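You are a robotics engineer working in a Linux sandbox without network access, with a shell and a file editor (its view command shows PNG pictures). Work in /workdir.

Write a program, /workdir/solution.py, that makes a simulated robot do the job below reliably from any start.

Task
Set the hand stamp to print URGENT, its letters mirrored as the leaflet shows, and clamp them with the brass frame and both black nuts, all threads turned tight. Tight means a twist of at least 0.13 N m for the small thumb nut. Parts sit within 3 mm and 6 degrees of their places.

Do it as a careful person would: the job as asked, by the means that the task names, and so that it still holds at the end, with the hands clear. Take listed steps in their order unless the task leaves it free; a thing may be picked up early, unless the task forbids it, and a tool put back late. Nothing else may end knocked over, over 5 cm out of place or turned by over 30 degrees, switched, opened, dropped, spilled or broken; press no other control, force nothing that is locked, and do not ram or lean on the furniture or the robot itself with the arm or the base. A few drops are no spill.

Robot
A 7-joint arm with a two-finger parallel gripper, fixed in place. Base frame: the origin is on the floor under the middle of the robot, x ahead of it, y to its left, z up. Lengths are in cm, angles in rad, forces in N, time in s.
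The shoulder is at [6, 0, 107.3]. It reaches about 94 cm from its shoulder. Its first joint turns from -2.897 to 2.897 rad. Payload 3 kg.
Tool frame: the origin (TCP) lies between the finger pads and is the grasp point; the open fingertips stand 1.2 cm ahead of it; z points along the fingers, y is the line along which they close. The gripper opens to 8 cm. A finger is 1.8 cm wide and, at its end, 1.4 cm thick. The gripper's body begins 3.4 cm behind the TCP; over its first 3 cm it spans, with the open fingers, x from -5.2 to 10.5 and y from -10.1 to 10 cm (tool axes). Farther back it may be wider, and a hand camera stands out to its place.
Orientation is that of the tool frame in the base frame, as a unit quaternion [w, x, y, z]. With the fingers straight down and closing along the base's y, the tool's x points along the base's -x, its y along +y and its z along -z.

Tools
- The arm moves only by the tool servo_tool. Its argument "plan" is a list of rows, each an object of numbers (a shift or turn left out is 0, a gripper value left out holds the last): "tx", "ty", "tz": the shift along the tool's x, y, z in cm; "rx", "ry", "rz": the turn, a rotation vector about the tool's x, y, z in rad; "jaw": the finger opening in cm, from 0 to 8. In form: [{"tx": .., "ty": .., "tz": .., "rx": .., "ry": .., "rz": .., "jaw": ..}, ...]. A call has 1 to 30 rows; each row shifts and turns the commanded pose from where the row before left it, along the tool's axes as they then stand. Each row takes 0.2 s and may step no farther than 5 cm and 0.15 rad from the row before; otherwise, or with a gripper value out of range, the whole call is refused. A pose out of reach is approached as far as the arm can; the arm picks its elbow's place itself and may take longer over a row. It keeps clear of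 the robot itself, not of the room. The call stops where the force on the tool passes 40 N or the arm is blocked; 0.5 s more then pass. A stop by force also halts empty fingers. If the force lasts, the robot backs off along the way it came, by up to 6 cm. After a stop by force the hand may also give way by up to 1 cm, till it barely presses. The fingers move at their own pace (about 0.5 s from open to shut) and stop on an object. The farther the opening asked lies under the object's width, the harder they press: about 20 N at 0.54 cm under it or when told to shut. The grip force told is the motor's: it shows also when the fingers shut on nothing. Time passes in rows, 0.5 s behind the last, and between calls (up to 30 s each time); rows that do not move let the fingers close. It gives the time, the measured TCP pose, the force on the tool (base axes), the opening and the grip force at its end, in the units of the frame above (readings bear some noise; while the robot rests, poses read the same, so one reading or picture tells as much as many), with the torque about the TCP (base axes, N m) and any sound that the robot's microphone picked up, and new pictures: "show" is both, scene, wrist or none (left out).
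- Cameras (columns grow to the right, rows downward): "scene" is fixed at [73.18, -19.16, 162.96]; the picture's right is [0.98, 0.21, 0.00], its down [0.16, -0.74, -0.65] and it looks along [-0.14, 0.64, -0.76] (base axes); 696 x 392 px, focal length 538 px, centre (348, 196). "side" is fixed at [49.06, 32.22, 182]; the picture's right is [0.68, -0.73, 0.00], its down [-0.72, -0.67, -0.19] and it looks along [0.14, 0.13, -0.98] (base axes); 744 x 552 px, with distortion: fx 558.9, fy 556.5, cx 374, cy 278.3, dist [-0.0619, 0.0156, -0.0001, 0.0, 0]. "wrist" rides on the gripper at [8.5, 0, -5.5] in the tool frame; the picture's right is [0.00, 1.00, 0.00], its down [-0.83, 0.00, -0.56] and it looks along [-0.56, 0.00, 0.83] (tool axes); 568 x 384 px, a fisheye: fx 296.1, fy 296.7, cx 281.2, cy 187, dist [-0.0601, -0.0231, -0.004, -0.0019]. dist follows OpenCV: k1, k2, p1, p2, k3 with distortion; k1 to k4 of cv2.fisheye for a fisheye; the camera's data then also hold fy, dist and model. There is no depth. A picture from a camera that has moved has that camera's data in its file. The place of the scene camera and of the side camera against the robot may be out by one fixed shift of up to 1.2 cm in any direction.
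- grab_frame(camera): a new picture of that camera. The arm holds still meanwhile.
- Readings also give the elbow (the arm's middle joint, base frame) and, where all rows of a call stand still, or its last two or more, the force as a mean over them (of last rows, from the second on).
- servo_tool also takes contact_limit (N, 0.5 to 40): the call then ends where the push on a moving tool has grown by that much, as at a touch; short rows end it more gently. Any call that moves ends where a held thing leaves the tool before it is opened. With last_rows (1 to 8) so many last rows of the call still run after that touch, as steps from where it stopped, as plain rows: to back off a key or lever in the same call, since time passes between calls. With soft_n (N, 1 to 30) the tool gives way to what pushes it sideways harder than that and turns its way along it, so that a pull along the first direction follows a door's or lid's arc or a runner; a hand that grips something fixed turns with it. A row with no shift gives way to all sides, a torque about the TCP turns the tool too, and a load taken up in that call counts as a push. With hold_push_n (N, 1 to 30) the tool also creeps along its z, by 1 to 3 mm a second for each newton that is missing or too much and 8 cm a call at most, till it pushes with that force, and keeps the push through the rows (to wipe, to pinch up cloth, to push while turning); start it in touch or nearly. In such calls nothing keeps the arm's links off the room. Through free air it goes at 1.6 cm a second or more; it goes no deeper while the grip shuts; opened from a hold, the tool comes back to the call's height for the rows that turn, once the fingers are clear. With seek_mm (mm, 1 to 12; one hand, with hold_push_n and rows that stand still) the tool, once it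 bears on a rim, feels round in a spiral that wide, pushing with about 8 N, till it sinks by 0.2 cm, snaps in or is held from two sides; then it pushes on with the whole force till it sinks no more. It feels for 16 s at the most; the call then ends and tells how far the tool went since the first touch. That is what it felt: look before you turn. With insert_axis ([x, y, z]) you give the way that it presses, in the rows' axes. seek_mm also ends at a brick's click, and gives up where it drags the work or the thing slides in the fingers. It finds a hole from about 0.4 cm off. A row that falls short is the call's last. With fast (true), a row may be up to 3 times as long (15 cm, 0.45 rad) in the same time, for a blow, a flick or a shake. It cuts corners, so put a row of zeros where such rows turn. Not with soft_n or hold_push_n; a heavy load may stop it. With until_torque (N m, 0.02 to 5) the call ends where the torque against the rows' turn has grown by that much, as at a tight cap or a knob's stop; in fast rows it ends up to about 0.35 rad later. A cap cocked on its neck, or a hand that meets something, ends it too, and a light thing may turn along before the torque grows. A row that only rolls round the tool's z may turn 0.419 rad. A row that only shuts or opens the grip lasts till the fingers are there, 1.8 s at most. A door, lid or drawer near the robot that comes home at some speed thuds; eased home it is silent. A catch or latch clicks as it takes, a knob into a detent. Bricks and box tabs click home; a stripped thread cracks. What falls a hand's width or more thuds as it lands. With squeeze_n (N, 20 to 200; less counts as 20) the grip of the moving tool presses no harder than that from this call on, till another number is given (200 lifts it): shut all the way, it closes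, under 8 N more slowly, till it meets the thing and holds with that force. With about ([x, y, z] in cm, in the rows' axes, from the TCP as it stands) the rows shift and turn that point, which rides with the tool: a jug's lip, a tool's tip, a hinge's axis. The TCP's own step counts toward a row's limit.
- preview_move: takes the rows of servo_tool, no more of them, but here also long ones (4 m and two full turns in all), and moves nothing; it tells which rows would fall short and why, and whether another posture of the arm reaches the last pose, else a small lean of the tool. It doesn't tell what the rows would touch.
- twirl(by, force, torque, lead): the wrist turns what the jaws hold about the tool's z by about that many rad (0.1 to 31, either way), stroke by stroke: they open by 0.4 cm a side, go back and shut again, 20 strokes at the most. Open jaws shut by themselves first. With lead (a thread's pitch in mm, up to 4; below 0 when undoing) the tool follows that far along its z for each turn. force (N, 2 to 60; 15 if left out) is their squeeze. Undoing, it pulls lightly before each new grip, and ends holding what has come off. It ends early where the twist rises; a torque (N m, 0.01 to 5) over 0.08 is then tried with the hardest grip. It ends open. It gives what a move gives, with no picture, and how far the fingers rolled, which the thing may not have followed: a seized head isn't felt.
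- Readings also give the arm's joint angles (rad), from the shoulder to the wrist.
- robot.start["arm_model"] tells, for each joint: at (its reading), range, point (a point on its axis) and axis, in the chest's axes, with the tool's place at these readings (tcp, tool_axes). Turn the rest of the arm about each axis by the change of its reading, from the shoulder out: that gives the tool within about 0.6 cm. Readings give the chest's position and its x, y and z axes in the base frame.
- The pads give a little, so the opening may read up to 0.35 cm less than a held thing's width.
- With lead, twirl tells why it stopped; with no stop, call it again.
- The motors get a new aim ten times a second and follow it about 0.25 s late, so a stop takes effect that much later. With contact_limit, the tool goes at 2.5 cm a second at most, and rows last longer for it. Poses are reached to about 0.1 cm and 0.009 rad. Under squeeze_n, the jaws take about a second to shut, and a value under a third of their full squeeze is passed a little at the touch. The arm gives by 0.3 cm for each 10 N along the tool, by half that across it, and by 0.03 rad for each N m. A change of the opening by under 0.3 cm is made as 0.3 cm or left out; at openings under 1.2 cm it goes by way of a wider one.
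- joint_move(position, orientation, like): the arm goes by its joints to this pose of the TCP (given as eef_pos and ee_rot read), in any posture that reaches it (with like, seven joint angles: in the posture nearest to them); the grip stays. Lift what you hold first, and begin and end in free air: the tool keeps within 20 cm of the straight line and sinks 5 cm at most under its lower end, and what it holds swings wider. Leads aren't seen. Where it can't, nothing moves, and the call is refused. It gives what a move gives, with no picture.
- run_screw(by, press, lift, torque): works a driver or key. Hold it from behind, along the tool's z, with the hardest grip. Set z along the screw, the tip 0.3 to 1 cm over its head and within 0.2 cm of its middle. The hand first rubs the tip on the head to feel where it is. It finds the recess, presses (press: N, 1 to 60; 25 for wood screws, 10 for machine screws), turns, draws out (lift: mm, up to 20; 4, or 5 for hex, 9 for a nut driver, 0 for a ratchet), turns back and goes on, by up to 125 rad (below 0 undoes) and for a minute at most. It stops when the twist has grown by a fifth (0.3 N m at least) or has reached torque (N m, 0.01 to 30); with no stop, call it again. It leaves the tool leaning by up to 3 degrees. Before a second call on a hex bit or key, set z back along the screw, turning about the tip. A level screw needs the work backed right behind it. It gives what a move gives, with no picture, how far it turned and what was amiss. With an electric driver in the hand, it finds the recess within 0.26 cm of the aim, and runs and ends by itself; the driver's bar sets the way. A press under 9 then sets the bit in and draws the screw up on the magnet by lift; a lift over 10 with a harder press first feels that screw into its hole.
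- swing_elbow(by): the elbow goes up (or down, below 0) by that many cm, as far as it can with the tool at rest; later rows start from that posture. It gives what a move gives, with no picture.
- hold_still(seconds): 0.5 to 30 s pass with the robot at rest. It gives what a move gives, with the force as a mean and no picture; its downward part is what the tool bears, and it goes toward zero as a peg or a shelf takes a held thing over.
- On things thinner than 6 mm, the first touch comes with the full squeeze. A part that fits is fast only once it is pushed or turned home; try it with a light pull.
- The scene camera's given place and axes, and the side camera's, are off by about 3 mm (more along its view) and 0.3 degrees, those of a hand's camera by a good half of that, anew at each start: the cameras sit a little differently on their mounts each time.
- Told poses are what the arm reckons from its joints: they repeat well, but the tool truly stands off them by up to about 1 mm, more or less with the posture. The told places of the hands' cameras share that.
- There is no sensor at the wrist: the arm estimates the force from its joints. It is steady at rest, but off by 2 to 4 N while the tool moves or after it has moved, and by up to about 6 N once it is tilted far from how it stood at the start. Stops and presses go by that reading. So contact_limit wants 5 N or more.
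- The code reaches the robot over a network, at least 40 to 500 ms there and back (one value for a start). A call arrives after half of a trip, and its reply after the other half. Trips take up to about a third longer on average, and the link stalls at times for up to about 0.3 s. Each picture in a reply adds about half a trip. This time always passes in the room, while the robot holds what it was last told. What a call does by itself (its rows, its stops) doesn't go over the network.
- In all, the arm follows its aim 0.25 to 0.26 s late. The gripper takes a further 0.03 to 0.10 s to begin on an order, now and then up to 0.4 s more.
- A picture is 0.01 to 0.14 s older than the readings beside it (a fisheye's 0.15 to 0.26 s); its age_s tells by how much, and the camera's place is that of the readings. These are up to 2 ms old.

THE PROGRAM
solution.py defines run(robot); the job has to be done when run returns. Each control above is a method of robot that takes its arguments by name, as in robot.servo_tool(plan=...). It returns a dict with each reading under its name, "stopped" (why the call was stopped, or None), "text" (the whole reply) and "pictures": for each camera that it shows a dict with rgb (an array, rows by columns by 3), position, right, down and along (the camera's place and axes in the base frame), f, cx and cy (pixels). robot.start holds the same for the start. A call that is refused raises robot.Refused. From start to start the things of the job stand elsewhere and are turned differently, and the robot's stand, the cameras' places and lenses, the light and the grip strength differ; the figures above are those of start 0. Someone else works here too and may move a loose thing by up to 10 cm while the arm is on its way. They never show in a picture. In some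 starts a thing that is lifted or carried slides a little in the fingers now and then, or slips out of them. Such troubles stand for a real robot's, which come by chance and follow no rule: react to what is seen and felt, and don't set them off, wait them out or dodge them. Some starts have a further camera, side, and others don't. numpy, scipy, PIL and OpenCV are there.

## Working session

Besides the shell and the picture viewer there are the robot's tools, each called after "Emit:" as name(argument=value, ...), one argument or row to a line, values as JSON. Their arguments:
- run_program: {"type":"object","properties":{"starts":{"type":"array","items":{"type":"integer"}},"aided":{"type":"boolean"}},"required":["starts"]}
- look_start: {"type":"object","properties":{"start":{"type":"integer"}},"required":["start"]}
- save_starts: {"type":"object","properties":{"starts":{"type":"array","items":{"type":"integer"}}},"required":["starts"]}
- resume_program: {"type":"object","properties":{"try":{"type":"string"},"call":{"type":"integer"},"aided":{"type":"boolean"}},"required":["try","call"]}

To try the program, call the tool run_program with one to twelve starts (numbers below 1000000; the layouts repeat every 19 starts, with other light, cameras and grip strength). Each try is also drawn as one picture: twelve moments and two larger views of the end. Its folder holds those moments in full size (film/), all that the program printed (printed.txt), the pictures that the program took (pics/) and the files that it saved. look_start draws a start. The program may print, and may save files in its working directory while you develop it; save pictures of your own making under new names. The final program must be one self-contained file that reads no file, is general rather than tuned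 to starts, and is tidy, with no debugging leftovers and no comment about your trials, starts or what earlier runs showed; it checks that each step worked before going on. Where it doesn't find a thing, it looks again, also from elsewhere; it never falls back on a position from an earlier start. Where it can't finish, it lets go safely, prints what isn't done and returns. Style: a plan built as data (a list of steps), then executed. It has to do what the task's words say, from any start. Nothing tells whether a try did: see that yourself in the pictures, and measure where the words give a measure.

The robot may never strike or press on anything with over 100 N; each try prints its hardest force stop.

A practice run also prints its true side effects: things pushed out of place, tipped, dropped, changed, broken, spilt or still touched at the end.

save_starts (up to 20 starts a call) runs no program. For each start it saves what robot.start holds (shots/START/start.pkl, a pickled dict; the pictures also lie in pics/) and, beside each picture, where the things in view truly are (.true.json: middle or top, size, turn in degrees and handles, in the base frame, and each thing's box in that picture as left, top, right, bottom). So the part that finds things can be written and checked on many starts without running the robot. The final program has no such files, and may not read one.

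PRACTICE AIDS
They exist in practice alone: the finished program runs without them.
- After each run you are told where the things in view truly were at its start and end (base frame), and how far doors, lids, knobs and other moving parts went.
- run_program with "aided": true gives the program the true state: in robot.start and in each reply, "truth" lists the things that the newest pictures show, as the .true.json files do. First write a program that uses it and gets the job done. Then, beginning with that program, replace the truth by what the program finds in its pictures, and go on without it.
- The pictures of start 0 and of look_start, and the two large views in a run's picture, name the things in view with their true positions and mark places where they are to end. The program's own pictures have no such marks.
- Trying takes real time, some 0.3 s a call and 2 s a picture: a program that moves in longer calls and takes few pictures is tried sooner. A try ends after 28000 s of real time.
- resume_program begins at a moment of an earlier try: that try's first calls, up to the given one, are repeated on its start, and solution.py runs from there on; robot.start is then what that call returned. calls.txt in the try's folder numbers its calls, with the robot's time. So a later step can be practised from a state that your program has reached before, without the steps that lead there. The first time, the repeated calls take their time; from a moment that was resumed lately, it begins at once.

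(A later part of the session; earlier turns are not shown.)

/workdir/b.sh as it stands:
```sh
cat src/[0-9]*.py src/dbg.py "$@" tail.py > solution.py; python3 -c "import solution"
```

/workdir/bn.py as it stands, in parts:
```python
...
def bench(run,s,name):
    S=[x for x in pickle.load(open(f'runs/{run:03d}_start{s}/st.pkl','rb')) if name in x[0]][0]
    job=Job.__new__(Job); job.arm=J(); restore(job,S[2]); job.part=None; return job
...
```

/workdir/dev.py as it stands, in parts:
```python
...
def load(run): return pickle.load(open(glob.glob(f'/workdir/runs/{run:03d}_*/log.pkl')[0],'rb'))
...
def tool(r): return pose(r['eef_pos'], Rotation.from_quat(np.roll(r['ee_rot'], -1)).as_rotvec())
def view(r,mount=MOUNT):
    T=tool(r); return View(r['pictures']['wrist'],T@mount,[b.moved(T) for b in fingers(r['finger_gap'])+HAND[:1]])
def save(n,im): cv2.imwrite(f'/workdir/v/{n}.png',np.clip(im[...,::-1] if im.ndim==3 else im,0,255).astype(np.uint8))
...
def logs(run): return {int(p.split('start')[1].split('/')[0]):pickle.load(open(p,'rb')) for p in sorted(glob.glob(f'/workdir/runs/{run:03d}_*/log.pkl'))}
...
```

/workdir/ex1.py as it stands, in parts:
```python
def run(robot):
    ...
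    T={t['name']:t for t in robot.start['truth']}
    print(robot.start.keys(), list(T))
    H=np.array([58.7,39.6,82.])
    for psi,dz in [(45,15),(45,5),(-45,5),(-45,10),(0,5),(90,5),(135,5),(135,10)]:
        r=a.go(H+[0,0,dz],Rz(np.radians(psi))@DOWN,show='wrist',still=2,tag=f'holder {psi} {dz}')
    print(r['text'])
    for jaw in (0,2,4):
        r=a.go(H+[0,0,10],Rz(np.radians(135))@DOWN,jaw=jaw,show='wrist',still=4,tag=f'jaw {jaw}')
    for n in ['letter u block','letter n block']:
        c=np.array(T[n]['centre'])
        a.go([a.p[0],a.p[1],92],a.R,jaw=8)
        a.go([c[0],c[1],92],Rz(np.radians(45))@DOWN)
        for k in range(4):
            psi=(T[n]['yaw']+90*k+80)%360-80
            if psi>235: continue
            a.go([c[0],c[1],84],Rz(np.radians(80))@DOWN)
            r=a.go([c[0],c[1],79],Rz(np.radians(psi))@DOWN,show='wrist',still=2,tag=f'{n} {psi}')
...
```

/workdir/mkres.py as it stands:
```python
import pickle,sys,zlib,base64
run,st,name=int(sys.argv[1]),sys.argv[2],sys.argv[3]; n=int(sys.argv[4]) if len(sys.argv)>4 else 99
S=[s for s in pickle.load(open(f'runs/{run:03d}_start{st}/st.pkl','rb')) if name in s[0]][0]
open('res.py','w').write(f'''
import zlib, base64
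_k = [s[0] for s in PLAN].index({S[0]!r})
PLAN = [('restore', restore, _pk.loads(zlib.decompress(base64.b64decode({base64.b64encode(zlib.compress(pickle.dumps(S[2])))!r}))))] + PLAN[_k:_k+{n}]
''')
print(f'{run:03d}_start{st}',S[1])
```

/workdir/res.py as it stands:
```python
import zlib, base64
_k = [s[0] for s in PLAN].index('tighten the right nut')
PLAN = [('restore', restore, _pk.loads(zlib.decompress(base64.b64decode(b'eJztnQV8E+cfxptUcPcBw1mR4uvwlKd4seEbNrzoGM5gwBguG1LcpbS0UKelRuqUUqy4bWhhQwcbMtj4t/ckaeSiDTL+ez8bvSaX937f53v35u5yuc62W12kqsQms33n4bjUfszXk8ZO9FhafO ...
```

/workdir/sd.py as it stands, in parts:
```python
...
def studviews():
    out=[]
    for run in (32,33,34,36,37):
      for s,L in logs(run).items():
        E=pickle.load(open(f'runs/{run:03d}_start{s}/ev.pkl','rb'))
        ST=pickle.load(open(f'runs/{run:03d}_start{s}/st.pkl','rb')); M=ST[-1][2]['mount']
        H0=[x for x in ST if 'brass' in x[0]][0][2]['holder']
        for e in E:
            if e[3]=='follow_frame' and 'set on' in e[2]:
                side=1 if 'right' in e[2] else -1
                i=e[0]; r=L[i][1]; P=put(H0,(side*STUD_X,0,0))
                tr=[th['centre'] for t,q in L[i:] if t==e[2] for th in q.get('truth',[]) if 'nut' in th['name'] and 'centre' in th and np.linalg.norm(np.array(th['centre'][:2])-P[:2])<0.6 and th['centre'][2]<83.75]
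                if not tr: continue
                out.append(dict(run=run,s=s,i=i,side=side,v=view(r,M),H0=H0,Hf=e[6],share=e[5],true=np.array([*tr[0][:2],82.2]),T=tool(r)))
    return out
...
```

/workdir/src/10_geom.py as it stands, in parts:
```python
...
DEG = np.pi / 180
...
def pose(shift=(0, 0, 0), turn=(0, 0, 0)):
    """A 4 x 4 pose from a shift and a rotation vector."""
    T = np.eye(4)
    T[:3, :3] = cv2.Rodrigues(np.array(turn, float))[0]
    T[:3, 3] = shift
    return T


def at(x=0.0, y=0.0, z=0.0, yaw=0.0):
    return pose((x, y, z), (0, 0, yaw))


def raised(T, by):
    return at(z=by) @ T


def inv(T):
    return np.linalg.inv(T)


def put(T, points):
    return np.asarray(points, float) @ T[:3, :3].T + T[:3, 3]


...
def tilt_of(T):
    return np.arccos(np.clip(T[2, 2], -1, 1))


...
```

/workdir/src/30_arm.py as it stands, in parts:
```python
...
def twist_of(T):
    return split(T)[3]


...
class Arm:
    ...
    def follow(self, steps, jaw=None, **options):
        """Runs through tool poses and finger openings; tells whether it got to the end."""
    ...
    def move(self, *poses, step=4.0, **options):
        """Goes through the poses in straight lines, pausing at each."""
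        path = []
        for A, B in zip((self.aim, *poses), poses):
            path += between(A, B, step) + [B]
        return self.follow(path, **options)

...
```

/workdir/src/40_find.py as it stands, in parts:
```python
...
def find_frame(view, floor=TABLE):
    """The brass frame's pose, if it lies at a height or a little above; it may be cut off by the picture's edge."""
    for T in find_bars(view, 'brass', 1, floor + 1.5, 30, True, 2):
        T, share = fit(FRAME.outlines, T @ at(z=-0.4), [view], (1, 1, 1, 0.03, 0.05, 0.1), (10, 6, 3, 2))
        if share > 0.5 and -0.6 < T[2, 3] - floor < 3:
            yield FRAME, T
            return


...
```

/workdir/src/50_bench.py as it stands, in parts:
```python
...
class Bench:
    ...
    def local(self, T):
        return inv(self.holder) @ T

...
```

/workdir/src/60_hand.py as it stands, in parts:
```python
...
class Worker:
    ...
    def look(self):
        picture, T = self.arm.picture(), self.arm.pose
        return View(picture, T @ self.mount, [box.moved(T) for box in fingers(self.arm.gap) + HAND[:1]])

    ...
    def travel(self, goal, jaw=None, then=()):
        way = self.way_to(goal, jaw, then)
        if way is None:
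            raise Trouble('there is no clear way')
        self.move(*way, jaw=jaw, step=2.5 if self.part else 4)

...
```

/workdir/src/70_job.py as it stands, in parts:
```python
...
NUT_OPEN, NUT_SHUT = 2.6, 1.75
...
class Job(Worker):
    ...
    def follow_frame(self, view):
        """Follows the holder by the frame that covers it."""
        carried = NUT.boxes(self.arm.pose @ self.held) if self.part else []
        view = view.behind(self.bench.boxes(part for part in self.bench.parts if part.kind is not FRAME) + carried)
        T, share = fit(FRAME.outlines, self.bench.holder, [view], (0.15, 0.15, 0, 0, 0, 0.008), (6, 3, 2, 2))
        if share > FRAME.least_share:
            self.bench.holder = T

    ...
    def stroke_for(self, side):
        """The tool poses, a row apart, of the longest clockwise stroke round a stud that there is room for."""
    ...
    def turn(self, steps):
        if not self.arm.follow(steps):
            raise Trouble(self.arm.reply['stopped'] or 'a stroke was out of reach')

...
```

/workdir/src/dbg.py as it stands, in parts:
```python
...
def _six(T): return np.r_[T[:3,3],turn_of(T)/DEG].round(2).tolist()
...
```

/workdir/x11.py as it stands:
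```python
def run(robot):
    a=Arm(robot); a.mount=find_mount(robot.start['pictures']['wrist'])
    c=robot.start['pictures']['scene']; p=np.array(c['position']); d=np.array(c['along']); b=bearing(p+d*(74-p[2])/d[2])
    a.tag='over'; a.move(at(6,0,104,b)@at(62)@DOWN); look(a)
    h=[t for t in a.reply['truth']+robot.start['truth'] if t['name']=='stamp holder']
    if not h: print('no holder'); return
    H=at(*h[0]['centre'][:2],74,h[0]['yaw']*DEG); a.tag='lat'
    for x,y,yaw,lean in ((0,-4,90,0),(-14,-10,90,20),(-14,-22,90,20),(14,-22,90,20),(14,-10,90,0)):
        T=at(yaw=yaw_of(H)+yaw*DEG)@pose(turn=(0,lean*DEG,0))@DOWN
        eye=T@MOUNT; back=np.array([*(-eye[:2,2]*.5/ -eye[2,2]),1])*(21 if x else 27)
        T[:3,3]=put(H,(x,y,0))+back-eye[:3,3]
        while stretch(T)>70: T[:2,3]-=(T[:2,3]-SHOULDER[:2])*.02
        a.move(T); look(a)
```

```bash
cd /workdir && cut -c1-130 runs/041_start76/printed.txt | head -32
```

```text
before [(113.0, [82.1, 44.6, 83.6])] 2.66 [0.6, -0.6, -0.4] [-0.13, 0.16, -0.04]
moved [(112.0, [82.0, 44.5, 83.6])] 2.66 [0.3, -1.2, -0.3] [0.0, 0.1, -0.02]
jaw 1.75 [(112.0, [82.0, 44.5, 83.6])] 2.09 [0.3, -0.8, -0.2] [-0.01, 0.1, -0.04]
moved [(58.0, [82.0, 44.6, 83.6])] 2.09 [3.0, -2.3, -1.1] [-0.01, 0.24, -0.17]
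jaw 2.6 [(58.0, [82.0, 44.6, 83.6])] 2.58 [1.1, -1.0, 0.0] [0.02, 0.44, -0.06]
call 2 19 [(2.0, [82.0, 44.5, 83.6])] 2.58 [0.5, -1.0, -0.1] [-0.04, 0.25, -0.06]
call 3 19 [(-52.0, [82.0, 44.6, 83.5])] 2.62 [1.1, 0.1, -0.6] [-0.16, 0.25, -0.08]
call 4 19 [(-108.0, [82.0, 44.5, 83.5])] 2.58 [-0.1, -0.1, -0.1] [-0.14, 0.22, -0.15]
call 5 19 [(-163.0, [82.0, 44.5, 83.5])] 2.62 [1.1, -1.2, 0.1] [-0.08, 0.33, -0.02]
call 6 19 [(141.0, [82.0, 44.6, 83.5])] 2.55 [-0.2, -0.7, 0.8] [-0.01, 0.29, 0.0]
call 7 19 [(86.0, [82.0, 44.6, 83.5])] 2.62 [1.4, -0.2, -1.1] [-0.08, 0.25, -0.24]
call 8 19 [(31.0, [82.0, 44.5, 83.5])] 2.66 [1.2, -1.2, 0.4] [-0.01, 0.3, -0.08]
call 9 19 [(-24.0, [82.0, 44.6, 83.5])] 2.62 [0.8, -1.6, 0.5] [-0.05, 0.29, -0.03]
call 10 19 [(-79.0, [82.0, 44.6, 83.5])] 2.55 [1.2, -0.4, -0.2] [-0.09, 0.28, -0.22]
call 11 19 [(-134.0, [82.0, 44.6, 83.4])] 2.62 [0.0, -1.1, 0.4] [-0.01, 0.2, -0.13]
call 12 19 [(172.0, [82.0, 44.6, 83.4])] 2.55 [0.7, -1.2, -0.3] [-0.05, 0.28, -0.03]
call 13 19 [(117.0, [82.0, 44.6, 83.4])] 2.62 [0.6, -1.1, 0.0] [0.01, 0.26, -0.16]
call 14 19 [(64.0, [82.0, 44.6, 83.4])] 2.55 [0.2, -0.3, 0.2] [-0.07, 0.25, -0.14]
call 15 19 [(9.0, [82.0, 44.6, 83.4])] 2.62 [0.9, -0.5, 0.0] [-0.1, 0.31, -0.11]
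call 16 19 [(-44.0, [82.1, 44.6, 83.4])] 2.55 [0.7, -0.2, 0.1] [-0.09, 0.17, -0.22]
call 17 19 [(-98.0, [82.0, 44.6, 83.4])] 2.62 [0.7, -0.7, -0.1] [-0.03, 0.34, -0.11]
call 18 19 [(-160.0, [82.0, 44.6, 83.4])] 2.55 [0.8, -0.9, 0.5] [-0.12, 0.33, -0.08]
call 19 19 [(144.0, [82.0, 44.6, 83.3])] 2.58 [0.8, -1.3, 0.1] [-0.01, 0.14, -0.13]
call 20 19 [(89.0, [82.0, 44.6, 83.3])] 2.62 [-0.1, -0.1, -0.1] [-0.1, 0.15, -0.22]
call 21 19 [(34.0, [82.0, 44.6, 83.3])] 2.55 [0.7, -1.2, -1.7] [0.01, 0.1, -0.13]
call 22 19 [(-20.0, [82.0, 44.6, 83.3])] 2.62 [0.1, -1.0, -0.9] [-0.05, 0.18, -0.16]
call 23 19 [(-76.0, [82.0, 44.6, 83.3])] 2.66 [0.4, -0.1, -0.8] [-0.06, 0.26, -0.13]
call 24 19 [(-130.0, [82.0, 44.6, 83.3])] 2.62 [1.1, -0.5, -1.5] [-0.09, 0.21, -0.15]
call 25 19 [(175.0, [82.0, 44.6, 83.3])] 2.62 [-0.6, -0.6, 0.4] [-0.02, 0.29, -0.15]
call 26 19 [(119.0, [82.0, 44.6, 83.3])] 2.62 [0.6, 0.0, -0.1] [-0.13, 0.29, -0.2]
call 27 19 [(65.0, [82.0, 44.6, 83.2])] 2.66 [1.2, -0.7, -0.3] [-0.05, 0.25, -0.16]
call 28 19 [(10.0, [82.0, 44.6, 83.2])] 2.62 [0.6, -0.1, -0.7] [-0.03, 0.14, -0.23]
```

```bash
cd /workdir && cat > q4.py <<'EOF'
from dev import *
for run in (32,33,34,36,37,40):
  for s,L in logs(run).items():
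    E=pickle.load(open(f'runs/{run:03d}_start{s}/ev.pkl','rb'))
    R=[(i,r) for i,(t,r) in enumerate(L) if t=='tighten the right nut']
    if not R: continue
    T=tool(R[len(R)//2][1])
    ys=[(th['yaw'],th['centre']) for _,q in R if q.get('pictures') for th in q.get('truth',[]) if 'nut' in th['name'] and 'centre' in th and np.linalg.norm(np.array(th['centre'][:2])-T[:2,3])<3]
    if not ys: continue
    tr={}
    for t,r in L[:R[-1][0]+1]:
        for th in r.get('truth',[]):
            if 'centre' in th: tr[th['name']]=th
    H=at(*tr['stamp holder']['centre'],tr['stamp holder']['yaw']*DEG)
    f=tr['brass frame']; u=tr['letter u block']
    g=[e[5] for e in E if e[3]=='take' and len(e)==7 and e[4]=='frame'][-1:]
    gn=[e[5] for e in E if e[3]=='take' and len(e)==7 and e[4]=='nut' and 'right' in e[2]][-1:]
    print(s,f'L{s%19}','lean',round(180-tilt_of(T)/DEG),'past',(ys[0][0]-ys[-1][0])%360,'y0',ys[0][0],'frame',put(inv(H),f['centre']).round(2),f['yaw']-tr['stamp holder']['yaw'],'U',put(inv(H),u['centre']).round(2),g,gn)
EOF
python3 q4.py; python3 - <<'EOF'
from dev import *
L=logs(40)[76]
r=[r for t,r in L if t=='tighten the right nut' and r.get('truth')][-1]
for th in r['truth']: print(th)
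EOF
```

```text
57 L0 lean 45 past 40.0 y0 109.0 frame [-0.070 -0.070  2.900] 0.0 U [ 4.240  0.000  3.100] ['grip x-7.3 yaw-90 lean34 skew0'] ['grip x-0.1 yaw-105 lean45 skew0']
61 L4 lean 45 past 1.0 y0 142.0 frame [-0.070 -0.070  2.900] 0.0 U [ 4.380  0.000  3.100] ['grip x-7.3 yaw-90 lean34 skew0'] ['grip x-0.0 yaw-105 lean25 skew0']
67 L10 lean 45 past 32.0 y0 134.0 frame [-0.070 -0.070  2.900] 0.0 U [ 4.310 -0.070  3.100] ['grip x-7.3 yaw-90 lean34 skew0'] ['grip x-0.1 yaw-105 lean45 skew0']
63 L6 lean 0 past 37.0 y0 93.0 frame [-0.000  0.000  2.900] 0.0 U [ 4.310 -0.070  3.100] ['grip x-7.3 yaw-90 lean34 skew0'] ['grip x-0.0 yaw-105 lean25 skew0']
64 L7 lean 0 past 33.0 y0 24.0 frame [-0.000 -0.140  2.900] 180.0 U [ 4.450 -0.070  3.100] ['grip x0.0 yaw0 lean-0 skew0'] ['grip x-0.0 yaw0 lean-0 skew0']
74 L17 lean 45 past 1.0 y0 91.0 frame [-0.070 -0.070  2.900] 0.0 U [ 4.240 -0.140  3.100] ['grip x-7.3 yaw-90 lean34 skew0'] ['grip x-0.1 yaw-105 lean45 skew0']
58 L1 lean 0 past 34.0 y0 -84.0 frame [ 0.070  0.070  2.900] 0.0 U [ 4.380  0.000  3.100] ['grip x2.5 yaw0 lean-0 skew0'] ['grip x0.0 yaw-180 lean-0 skew0']
60 L3 lean 0 past 32.0 y0 105.0 frame [-0.000 -0.140  2.900] 0.0 U [ 4.310 -0.070  3.100] ['grip x-0.0 yaw-180 lean-0 skew0'] ['grip x0.0 yaw90 lean-0 skew0']
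62 L5 lean 0 past 48.0 y0 -51.0 frame [ 0.070  0.070  2.900] 0.0 U [ 4.450  0.070  3.100] ['grip x0.0 yaw0 lean-0 skew0'] ['grip x0.0 yaw-180 lean-0 skew0']
59 L2 lean 0 past 36.0 y0 47.0 frame [-0.100  0.100  2.900] 0.0 U [ 4.300  0.000  3.100] ['grip x-0.0 yaw-180 lean-0 skew0'] ['grip x-0.0 yaw-105 lean33 skew0']
65 L8 lean 0 past 25.0 y0 27.0 frame [ 0.070  0.070  2.900] 0.0 U [ 4.380  0.000  3.100] ['grip x0.0 yaw0 lean-0 skew0'] ['grip x0.0 yaw-180 lean-0 skew0']
66 L9 lean 0 past 32.0 y0 78.0 frame [ 0.070 -0.070  2.900] 0.0 U [ 4.450 -0.070  3.100] ['grip x2.5 yaw0 lean-0 skew0'] ['grip x-0.0 yaw0 lean-0 skew0']
68 L11 lean 0 past 39.0 y0 -45.0 frame [-0.070 -0.070  2.900] 0.0 U [ 4.310 -0.070  3.100] ['grip x-0.0 yaw-180 lean-0 skew0'] ['grip x-0.0 yaw-105 lean33 skew0']
69 L12 lean 0 past 28.0 y0 -118.0 frame [ 0.070 -0.070  2.900] 0.0 U [ 4.380  0.000  3.100] ['grip x0.0 yaw0 lean-0 skew0'] ['grip x-0.0 yaw0 lean-0 skew0']
72 L15 lean 0 past 32.0 y0 -120.0 frame [ 0.070 -0.070  2.900] 0.0 U [ 4.450 -0.070  3.100] ['grip x0.0 yaw0 lean-0 skew0'] ['grip x-0.0 yaw0 lean-0 skew0']
73 L16 lean 0 past 44.0 y0 117.0 frame [-0.070  0.070  2.900] 0.0 U [ 4.310  0.070  3.100] ['grip x-7.3 yaw-90 lean34 skew0'] ['grip x0.0 yaw90 lean-0 skew0']
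75 L18 lean 0 past 31.0 y0 -162.0 frame [ 0.070  0.070  2.900] 0.0 U [ 4.380  0.000  3.100] ['grip x0.0 yaw0 lean-0 skew0'] ['grip x-0.0 yaw0 lean-0 skew0']
89 L13 lean 45 past 32.0 y0 53.0 frame [-0.070 -0.070  2.900] 0.0 U [ 4.310 -0.070  3.100] ['grip x2.5 yaw0 lean-0 skew0'] ['grip x-0.0 yaw-105 lean25 skew0']
71 L14 lean 0 past 29.0 y0 11.0 frame [ 0.070 -0.070  2.900] 0.0 U [ 4.450 -0.070  3.100] ['grip x2.5 yaw0 lean-0 skew0'] ['grip x-0.0 yaw0 lean-0 skew0']
76 L0 lean 45 past 4.0 y0 113.0 frame [-0.070 -0.070  2.900] -1.0 U [ 4.240  0.000  3.100] ['grip x-7.3 yaw-90 lean34 skew0'] ['grip x-0.0 yaw-105 lean33 skew0']
77 L1 lean 0 past 33.0 y0 -85.0 frame [-0.000  0.000  2.900] 0.0 U [ 4.380  0.000  3.100] ['grip x2.5 yaw0 lean-0 skew0'] ['grip x0.0 yaw-180 lean-0 skew0']
86 L10 lean 45 past 1.0 y0 135.0 frame [-0.070 -0.070  2.900] -1.0 U [ 4.380  0.000  3.100] ['grip x-7.3 yaw-90 lean34 skew0'] ['grip x-0.1 yaw-105 lean45 skew0']
90 L14 lean 0 past 40.0 y0 -10.0 frame [-0.070  0.070  2.900] 0.0 U [ 4.240  0.000  3.100] ['grip x-7.3 yaw-90 lean34 skew0'] ['grip x0.0 yaw-180 lean-0 skew0']
93 L17 lean 45 past 357.0 y0 88.0 frame [-0.070 -0.070  2.900] 0.0 U [ 4.240  0.000  3.100] ['grip x-7.3 yaw-90 lean34 skew0'] ['grip x-0.0 yaw-105 lean33 skew0']
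{'name': 'letter u block', 'centre': [79.3, 47.2, 82.6], 'size': [1.8, 2.4, 2.4], 'yaw': -45.0, 'tilt': 0, 'foot_top_z': [81.4, 83.8]}
{'name': 'letter r block', 'centre': [78.1, 48.4, 82.6], 'size': [1.7, 2.4, 2.4], 'yaw': -45.0, 'tilt': 0, 'foot_top_z': [81.4, 83.8]}
{'name': 'letter g block', 'centre': [76.8, 49.7, 82.6], 'size': [1.9, 2.4, 2.4], 'yaw': -45.0, 'tilt': 0, 'foot_top_z': [81.4, 83.8]}
{'name': 'letter e block', 'centre': [75.6, 50.9, 82.6], 'size': [1.5, 2.4, 2.4], 'yaw': -45.0, 'tilt': 0, 'foot_top_z': [81.4, 83.8]}
{'name': 'letter n block', 'centre': [74.4, 52.2, 82.6], 'size': [2.0, 2.4, 2.4], 'yaw': 135.0, 'tilt': 0, 'foot_top_z': [81.4, 83.8]}
{'name': 'letter t block', 'centre': [73.1, 53.4, 82.6], 'size': [1.6, 2.4, 2.4], 'yaw': -45.0, 'tilt': 0, 'foot_top_z': [81.4, 83.8]}
{'name': 'brass frame', 'centre': [76.2, 50.2, 82.4], 'size': [18.6, 3.6, 0.4], 'yaw': -46.0, 'tilt': 0, 'foot_top_z': [82.2, 82.6]}
{'name': 'small thumb nut', 'centre': [82.0, 44.5, 83.1], 'size': [2.2, 2.1, 1.0], 'yaw': 109.0, 'tilt': 0, 'foot_top_z': [82.6, 83.6]}
{'name': 'small thumb nut', 'centre': [68.0, 26.3, 74.5], 'size': [2.2, 2.1, 1.0], 'yaw': 72.0, 'tilt': 0, 'foot_top_z': [74.0, 75.0]}
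{'name': 'stamp holder', 'centre': [76.3, 50.2, 79.5], 'size': [18.6, 3.6, 7.8], 'yaw': -45.0, 'tilt': 0, 'foot_top_z': [75.6, 83.4]}
{'name': 'frame rest', 'centre': [79.7, 33.0, 74.7], 'size': [14.0, 5.0, 1.4], 'yaw': -50.0, 'tilt': 0, 'foot_top_z': [74.0, 75.4]}
{'name': 'letter c block', 'centre': [60.9, 46.6, 75.2], 'size': [1.8, 2.4, 2.4], 'yaw': -49.0, 'tilt': 0, 'foot_top_z': [74.0, 76.4]}
{'name': 'sender label', 'centre': [99.3, 27.5, 80.5], 'size': [6.4, 2.4, 0.0], 'yaw': 45.0, 'tilt': 0, 'foot_top_z': [80.5, 80.6]}
{'name': 'stamp leaflet', 'centre': [90.9, 71.1, 87.3], 'size': [42.0, 19.3, 26.5], 'yaw': -53.0, 'tilt': 0, 'foot_top_z': [74.0, 100.5]}
{'name': 'green seal', 'centre': [103.0, 23.1, 80.6], 'size': [3.6, 3.6, 0.0], 'yaw': -45.0, 'tilt': 0, 'foot_top_z': [80.5, 80.6]}
{'name': 'sticker feeder', 'centre': [105.3, 25.4, 77.2], 'size': [17.0, 7.1, 6.5], 'yaw': -45.0, 'tilt': 0, 'foot_top_z': [74.0, 80.5]}
```

```bash
cd /workdir && python3 mkres.py 40 76 "make sure" 0 && cat > xd.py <<'EOF'

def _nut(self, tag):
    self.arm.follow([self.arm.aim], show='wrist')
    p = self.arm.pose[:2, 3]
    print(tag, [(th['yaw'], th['centre']) for th in self.arm.reply.get('truth', []) if 'nut' in th['name'] and 'centre' in th and np.linalg.norm(np.array(th['centre'][:2]) - p) < 3], self.arm.gap, self.arm.reply['ft_force'], self.arm.reply['ft_torque'])
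def exp(self, side):
    stroke = self.stroke_for(side)
    print('stroke', [_six(self.bench.local(T)) for T in (stroke[0], stroke[-1])], len(stroke), (twist_of(stroke[0]) - twist_of(stroke[-1])) / DEG)
    entry = int(np.argmax([abs(self.bench.local(T)[1, 1]) for T in stroke]))
    self.travel(raised(stroke[entry], 2), jaw=NUT_OPEN + 0.3)
    before = self.bench.holder
    self.follow_frame(self.look())
    stroke = [self.bench.holder @ inv(before) @ T for T in stroke]
    self.move(stroke[entry], contact_limit=10)
    self.arm.follow([NUT_OPEN, *stroke[entry:]])
    _nut(self, 'before')
    for k in range(3):
        self.turn([*stroke[::-1], stroke[0], 0]); _nut(self, 'shut')
        for T in stroke[1:]:
            self.turn([T]); _nut(self, '  step')
        self.turn([NUT_OPEN]); _nut(self, 'open')
    # undo
    self.turn([0]); _nut(self, 'shut')
    for T in stroke[::-1][1:]:
        self.turn([T]); _nut(self, '  undo')
    self.turn([NUT_OPEN]); _nut(self, 'open')
    self.turn([0]); _nut(self, 'shut')
    for T in stroke[1:]:
        self.turn([T]); _nut(self, '  step')
    self.turn([NUT_OPEN]); _nut(self, 'open')
    self.move(raised(self.arm.aim, 2), step=0.9)
PLAN += [('exp', exp, 1), ('exp', exp, -1)]
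EOF
sh b.sh res.py xd.py
```

```text
040_start76 382
```

Emit:
resume_program(
  try="040_start76",
  call=382,
  aided=true,
)

```text
start 76: the program ran to its end; ended at 1239 s after 225 calls; force stops 0; side effects: none; picture: runs/042_start76/film.png
truly, at the start (base frame, cm): letter u block middle [65.1, 45.1, 75.2], turned 155.0 degrees; letter r block middle [45.9, 49.6, 75.2], turned 140.0 degrees; letter g block middle [55.5, 48.9, 75.2], turned 40.0 degrees; letter e block middle [63.8, 28.1, 75.2], turned 162.0 degrees; letter n block middle [59.7, 36.6, 75.2], turned 71.0 degrees; letter t block middle [67.2, 35.5, 75.2], turned -169.0 degrees; brass frame middle [79.7, 33.0, 75.6], turned -50.0 degrees; small thumb nut middle [72.3, 43.6, 74.5], turned 110.0 degrees; small thumb nut middle [68.0, 26.3, 74.5], turned 72.0 degrees; letter f block middle [51.5, 45.4, 75.2], turned -39.0 degrees
truly, at the end (base frame, cm): letter u block middle [79.4, 47.0, 82.6], turned -45.0 degrees; letter r block middle [78.1, 48.3, 82.6], turned -45.0 degrees; letter g block middle [76.9, 49.6, 82.6], turned -45.0 degrees; letter e block middle [75.7, 50.8, 82.6], turned -45.0 degrees; letter n block middle [74.5, 52.1, 82.6], turned 135.0 degrees; letter t block middle [73.2, 53.3, 82.6], turned -45.0 degrees; brass frame middle [76.3, 50.1, 82.4], turned -45.0 degrees; small thumb nut middle [82.0, 44.5, 83.1], turned 110.0 degrees; small thumb nut middle [70.7, 55.8, 83.1], turned 35.0 degrees; stamp holder middle [76.4, 50.1, 79.5], turned -45.0 degrees; letter c block middle [60.9, 46.6, 75.2], turned -49.0 degrees; stamp leaflet middle [90.9, 71.1, 87.3], turned -53.0 degrees; letter f block middle [51.5, 45.4, 75.2], turned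 -39.0 degrees; frame rest middle [79.7, 33.0, 74.7], turned -50.0 degrees; red tape gun middle [44.2, 70.2, 76.9], turned 55.0 degrees; sender label middle [99.3, 27.5, 80.5], turned 45.0 degrees
0.14, 0.07, 0.05]
  step [(34.0, [70.7, 55.9, 83.1])] 2.05 [1.1, 0.6, -0.3] [-0.09, 0.29, -0.16]
  step [(34.0, [70.7, 55.9, 83.1])] 2.01 [-1.9, -1.2, -0.9] [0.16, 0.24, -0.05]
  step [(34.0, [70.8, 55.9, 83.1])] 2.05 [0.9, -0.8, 0.0] [-0.22, 0.1, 0.04]
  step [(34.0, [70.8, 55.9, 83.1])] 2.09 [0.0, -0.9, -1.3] [-0.03, 0.18, 0.06]
  step [(34.0, [70.8, 55.9, 83.1])] 2.05 [0.5, 1.3, -0.4] [-0.1, 0.23, -0.16]
  step [(34.0, [70.8, 55.8, 83.1])] 2.01 [1.0, 0.8, -0.6] [0.04, 0.32, 0.01]
  step [(33.0, [70.8, 55.9, 83.1])] 2.01 [1.9, 1.4, -1.2] [-0.09, 0.15, 0.11]
  step [(33.0, [70.8, 55.9, 83.1])] 2.05 [0.9, 3.2, -0.4] [-0.2, 0.43, -0.09]
open [(33.0, [70.8, 55.8, 83.1])] 2.55 [1.4, -0.2, -0.7] [-0.14, 0.19, -0.14]
shut [(33.0, [70.7, 55.8, 83.1])] 2.05 [1.1, 1.0, -1.0] [-0.11, 0.18, -0.04]
  undo [(34.0, [70.7, 55.8, 83.1])] 2.01 [2.3, 1.6, -0.4] [-0.39, 0.3, -0.24]
  undo [(34.0, [70.7, 55.8, 83.1])] 2.01 [0.5, -1.6, 0.3] [-0.07, 0.39, -0.38]
  undo [(34.0, [70.7, 55.8, 83.1])] 2.05 [0.7, -0.5, 0.6] [-0.17, 0.35, -0.32]
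  undo [(35.0, [70.7, 55.8, 83.1])] 2.09 [1.1, 0.1, -1.5] [-0.23, 0.21, -0.24]
  undo [(35.0, [70.7, 55.8, 83.1])] 2.05 [0.5, -1.0, -0.9] [-0.22, 0.12, 0.03]
  undo [(35.0, [70.7, 55.9, 83.1])] 2.01 [-1.3, 0.0, 0.0] [-0.2, 0.05, -0.1]
  undo [(36.0, [70.7, 55.9, 83.1])] 2.01 [0.4, 1.7, 1.8] [-0.37, 0.04, -0.22]
  undo [(37.0, [70.6, 55.9, 83.1])] 2.09 [1.0, 1.3, 3.0] [-0.23, 0.26, -0.23]
  undo [(37.0, [70.6, 55.9, 83.1])] 2.05 [1.0, 0.2, 3.2] [-0.13, 0.23, -0.13]
open [(37.0, [70.7, 55.8, 83.1])] 2.58 [1.0, 0.0, -0.8] [-0.08, 0.1, -0.16]
shut [(37.0, [70.6, 55.9, 83.1])] 2.05 [1.2, 0.5, -0.4] [-0.15, 0.03, -0.1]
  step [(36.0, [70.7, 55.9, 83.1])] 2.09 [1.6, 0.1, 1.0] [-0.07, 0.31, 0.1]
  step [(36.0, [70.7, 55.9, 83.1])] 2.01 [0.6, 0.3, -0.1] [-0.13, 0.16, -0.22]
  step [(36.0, [70.7, 55.9, 83.1])] 2.01 [-2.1, -0.1, 0.1] [-0.2, 0.31, -0.06]
  step [(36.0, [70.8, 55.9, 83.1])] 2.05 [1.2, -1.6, -1.0] [-0.19, 0.06, 0.04]
  step [(35.0, [70.7, 55.9, 83.1])] 2.09 [-1.2, 0.1, -1.1] [-0.16, 0.33, 0.06]
  step [(35.0, [70.8, 55.8, 83.1])] 2.05 [2.3, -0.1, -0.2] [-0.16, 0.29, 0.0]
  step [(35.0, [70.8, 55.8, 83.1])] 2.01 [1.5, 2.0, -0.4] [-0.08, 0.31, 0.1]
  step [(35.0, [70.8, 55.8, 83.1])] 2.01 [1.3, 2.7, -1.0] [0.0, 0.19, 0.08]
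  step [(35.0, [70.8, 55.8, 83.1])] 2.05 [1.8, 1.9, -0.9] [-0.07, 0.25, -0.07]
open [(35.0, [70.7, 55.8, 83.1])] 2.55 [1.0, -0.4, -0.6] [-0.12, 0.24, -0.2]
The stamp is set to URGENT and clamped.
t 1238.4 calls 224 cpu 4
```

```bash
cd /workdir && cut -c1-110 runs/042_start76/printed.txt | sed 's/, \[[0-9., ]*\])\]//'
```

```text
stroke [[7.97, -0.21, 2.23, -95.78, -104.53, -39.67], [7.78, -0.12, 2.23, -147.94, -46.65, -61.28]] 9 60.00000
before [(110.0 2.58 [2.1, 0.0, 0.6] [-0.17, 0.42, -0.12]
shut [(110.0 2.05 [0.5, 0.3, 0.7] [-0.17, 0.07, -0.2]
  step [(110.0 2.01 [0.5, -1.0, 0.0] [-0.04, 0.19, -0.06]
  step [(110.0 2.01 [-1.4, -1.7, -0.2] [-0.06, 0.25, 0.18]
  step [(110.0 2.05 [-1.8, -1.3, -0.2] [-0.16, 0.19, 0.14]
  step [(109.0 2.09 [1.7, -1.8, 0.1] [-0.11, 0.21, 0.13]
  step [(110.0 2.05 [-0.7, 1.4, -0.3] [0.0, 0.32, -0.04]
  step [(110.0 2.01 [0.0, 0.8, 0.4] [-0.1, 0.26, -0.08]
  step [(110.0 2.01 [-1.9, -0.8, -0.1] [-0.25, 0.21, 0.15]
  step [(109.0 2.05 [0.3, -0.5, 0.4] [-0.12, 0.44, 0.0]
open [(109.0 2.55 [0.9, -0.1, 0.3] [-0.04, 0.39, -0.16]
shut [(110.0 2.05 [1.2, -0.6, 0.0] [-0.2, 0.24, -0.19]
  step [(110.0 2.01 [0.7, -0.4, -0.3] [-0.11, 0.25, -0.06]
  step [(110.0 2.01 [-1.2, -1.3, -0.3] [-0.19, 0.18, 0.19]
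  step [(109.0 2.05 [0.2, 1.0, 0.7] [-0.13, 0.35, 0.08]
  step [(109.0 2.09 [1.1, 0.1, -0.7] [-0.11, 0.2, -0.04]
  step [(109.0 2.05 [1.2, 0.5, 1.1] [-0.12, 0.31, -0.12]
  step [(110.0 2.01 [1.7, -0.1, 0.3] [-0.24, 0.42, -0.27]
  step [(109.0 2.01 [-1.3, -1.5, -0.5] [-0.33, 0.29, 0.18]
  step [(109.0 2.05 [-0.1, -1.7, 0.1] [-0.15, 0.32, 0.07]
open [(109.0 2.55 [0.8, -0.6, 0.7] [-0.18, 0.4, -0.19]
shut [(110.0 2.05 [1.8, -0.4, -0.4] [-0.26, 0.14, -0.16]
  step [(110.0 2.01 [0.9, -0.2, -0.3] [-0.2, 0.26, -0.01]
  step [(110.0 2.01 [-2.0, -0.5, -1.0] [-0.12, 0.06, 0.13]
  step [(109.0 2.05 [0.3, -1.2, -0.8] [-0.05, 0.1, 0.11]
  step [(110.0 2.09 [-2.3, 0.5, 0.8] [-0.21, 0.25, 0.09]
  step [(109.0 2.05 [1.9, -0.2, -0.9] [-0.14, 0.25, -0.15]
  step [(109.0 2.01 [1.0, 0.8, -0.6] [-0.09, 0.33, -0.08]
  step [(109.0 2.01 [-2.4, -0.3, 0.9] [-0.12, 0.38, 0.07]
  step [(109.0 2.05 [2.6, 2.5, 0.1] [-0.21, 0.32, 0.03]
open [(110.0 2.55 [1.6, 0.3, 1.0] [-0.12, 0.46, -0.3]
shut [(110.0 2.05 [2.0, 2.6, 0.5] [-0.02, 0.42, -0.18]
  undo [(117.0 2.05 [1.8, 1.3, -0.3] [-0.13, 0.36, -0.15]
  undo [(124.0 2.05 [1.6, 0.8, -0.6] [-0.14, 0.37, -0.05]
  undo [(132.0 2.05 [0.8, 0.8, -0.3] [-0.17, 0.26, -0.12]
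  undo [(139.0 2.05 [0.6, 0.0, -0.5] [-0.13, 0.34, -0.14]
  undo [(146.0 2.05 [-0.2, 1.6, -1.0] [-0.26, 0.13, -0.23]
  undo [(154.0 2.05 [-0.2, 0.8, 2.3] [-0.21, 0.16, -0.08]
  undo [(161.0 2.05 [-0.3, 2.5, 3.1] [-0.29, 0.13, -0.21]
  undo [(168.0 2.05 [0.7, 1.5, 2.7] [-0.29, 0.1, -0.1]
open [(168.0 2.66 [0.3, 0.4, 0.2] [-0.29, 0.13, -0.17]
shut [(168.0 2.05 [0.4, 0.4, 0.2] [-0.29, 0.13, -0.17]
  step [(161.0 2.05 [1.0, 0.2, -0.6] [-0.25, 0.23, -0.08]
  step [(153.0 2.05 [0.1, 0.4, 0.1] [-0.19, 0.16, -0.2]
  step [(146.0 2.05 [1.4, 0.4, -0.5] [-0.2, 0.32, -0.15]
  step [(138.0 2.05 [0.3, 1.4, -1.4] [-0.3, 0.24, -0.28]
  step [(130.0 2.05 [1.3, 1.2, -1.0] [-0.39, 0.17, -0.29]
  step [(123.0 2.05 [2.6, 2.0, -0.4] [-0.03, 0.26, -0.08]
  step [(115.0 2.05 [2.5, 2.0, -0.1] [-0.09, 0.29, -0.1]
  step [(109.0 2.05 [2.1, 2.1, -1.3] [-0.07, 0.24, 0.12]
open [(110.0 2.55 [0.9, 0.1, -0.4] [-0.11, 0.25, -0.16]
stroke [[-7.9, -0.2, 2.23, -85.39, -111.28, -35.37], [-8.13, -0.11, 2.23, -151.23, -40.52, -62.64]] 10 74.9999
before [(38.0 2.55 [1.5, -0.1, 0.6] [-0.2, 0.33, -0.1]
shut [(38.0 2.09 [1.1, -0.5, 0.7] [-0.23, 0.06, -0.01]
  step [(38.0 2.05 [1.3, 0.4, 0.1] [-0.01, 0.2, -0.11]
  step [(38.0 2.01 [-1.3, -1.5, -0.2] [-0.06, 0.24, -0.15]
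  step [(37.0 2.01 [-2.0, -2.0, -0.5] [-0.25, 0.26, -0.06]
  step [(37.0 2.05 [-0.8, 1.8, 0.7] [-0.19, 0.28, -0.05]
  step [(37.0 2.09 [0.8, -1.6, -1.3] [-0.06, 0.13, 0.07]
  step [(37.0 2.05 [1.1, -1.0, -0.3] [-0.09, 0.36, -0.01]
  step [(37.0 2.01 [2.5, -1.0, 0.2] [-0.18, 0.29, -0.03]
  step [(36.0 2.01 [-0.8, -2.6, -0.4] [-0.17, 0.3, 0.06]
  step [(36.0 2.09 [0.4, 3.7, 0.5] [-0.22, 0.4, -0.12]
open [(36.0 2.58 [1.3, 0.1, -0.4] [-0.07, 0.36, -0.21]
shut [(36.0 2.05 [1.2, -0.3, -0.6] [-0.25, -0.17, -0.1]
  step [(36.0 2.09 [1.7, -0.2, -0.4] [-0.1, 0.02, 0.03]
  step [(36.0 2.01 [-0.2, 1.4, 0.5] [-0.23, 0.24, -0.09]
  step [(36.0 2.01 [-3.5, -0.7, 0.6] [-0.2, 0.22, 0.06]
  step [(35.0 2.05 [0.7, -0.5, -0.6] [-0.14, 0.14, 0.1]
  step [(35.0 2.09 [1.3, -0.6, -0.1] [-0.1, 0.23, -0.01]
  step [(35.0 2.05 [1.5, -0.2, -0.4] [0.07, 0.33, -0.11]
  step [(35.0 2.01 [1.7, -0.7, 0.6] [-0.29, 0.3, 0.02]
  step [(35.0 2.01 [0.4, 2.8, -0.8] [-0.29, 0.19, 0.1]
  step [(35.0 2.05 [0.8, 2.4, 0.0] [-0.07, 0.4, 0.05]
open [(35.0 2.55 [1.6, -0.2, 0.4] [-0.15, 0.38, -0.12]
shut [(35.0 2.05 [2.9, -0.7, -0.6] [-0.19, 0.06, -0.1]
  step [(34.0 2.09 [1.5, -1.2, -0.8] [-0.14, 0.07, 0.05]
  step [(34.0 2.05 [1.1, 0.6, -0.3] [-0.09, 0.29, -0.16]
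  step [(34.0 2.01 [-1.9, -1.2, -0.9] [0.16, 0.24, -0.05]
  step [(34.0 2.05 [0.9, -0.8, 0.0] [-0.22, 0.1, 0.04]
  step [(34.0 2.09 [0.0, -0.9, -1.3] [-0.03, 0.18, 0.06]
  step [(34.0 2.05 [0.5, 1.3, -0.4] [-0.1, 0.23, -0.16]
  step [(34.0 2.01 [1.0, 0.8, -0.6] [0.04, 0.32, 0.01]
  step [(33.0 2.01 [1.9, 1.4, -1.2] [-0.09, 0.15, 0.11]
  step [(33.0 2.05 [0.9, 3.2, -0.4] [-0.2, 0.43, -0.09]
open [(33.0 2.55 [1.4, -0.2, -0.7] [-0.14, 0.19, -0.14]
shut [(33.0 2.05 [1.1, 1.0, -1.0] [-0.11, 0.18, -0.04]
  undo [(34.0 2.01 [2.3, 1.6, -0.4] [-0.39, 0.3, -0.24]
  undo [(34.0 2.01 [0.5, -1.6, 0.3] [-0.07, 0.39, -0.38]
  undo [(34.0 2.05 [0.7, -0.5, 0.6] [-0.17, 0.35, -0.32]
  undo [(35.0 2.09 [1.1, 0.1, -1.5] [-0.23, 0.21, -0.24]
  undo [(35.0 2.05 [0.5, -1.0, -0.9] [-0.22, 0.12, 0.03]
  undo [(35.0 2.01 [-1.3, 0.0, 0.0] [-0.2, 0.05, -0.1]
  undo [(36.0 2.01 [0.4, 1.7, 1.8] [-0.37, 0.04, -0.22]
  undo [(37.0 2.09 [1.0, 1.3, 3.0] [-0.23, 0.26, -0.23]
  undo [(37.0 2.05 [1.0, 0.2, 3.2] [-0.13, 0.23, -0.13]
open [(37.0 2.58 [1.0, 0.0, -0.8] [-0.08, 0.1, -0.16]
shut [(37.0 2.05 [1.2, 0.5, -0.4] [-0.15, 0.03, -0.1]
  step [(36.0 2.09 [1.6, 0.1, 1.0] [-0.07, 0.31, 0.1]
  step [(36.0 2.01 [0.6, 0.3, -0.1] [-0.13, 0.16, -0.22]
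  step [(36.0 2.01 [-2.1, -0.1, 0.1] [-0.2, 0.31, -0.06]
  step [(36.0 2.05 [1.2, -1.6, -1.0] [-0.19, 0.06, 0.04]
  step [(35.0 2.09 [-1.2, 0.1, -1.1] [-0.16, 0.33, 0.06]
  step [(35.0 2.05 [2.3, -0.1, -0.2] [-0.16, 0.29, 0.0]
  step [(35.0 2.01 [1.5, 2.0, -0.4] [-0.08, 0.31, 0.1]
  step [(35.0 2.01 [1.3, 2.7, -1.0] [0.0, 0.19, 0.08]
  step [(35.0 2.05 [1.8, 1.9, -0.9] [-0.07, 0.25, -0.07]
open [(35.0 2.55 [1.0, -0.4, -0.6] [-0.12, 0.24, -0.2]
The stamp is set to URGENT and clamped.
t 1238.4 calls 224 cpu 4
```

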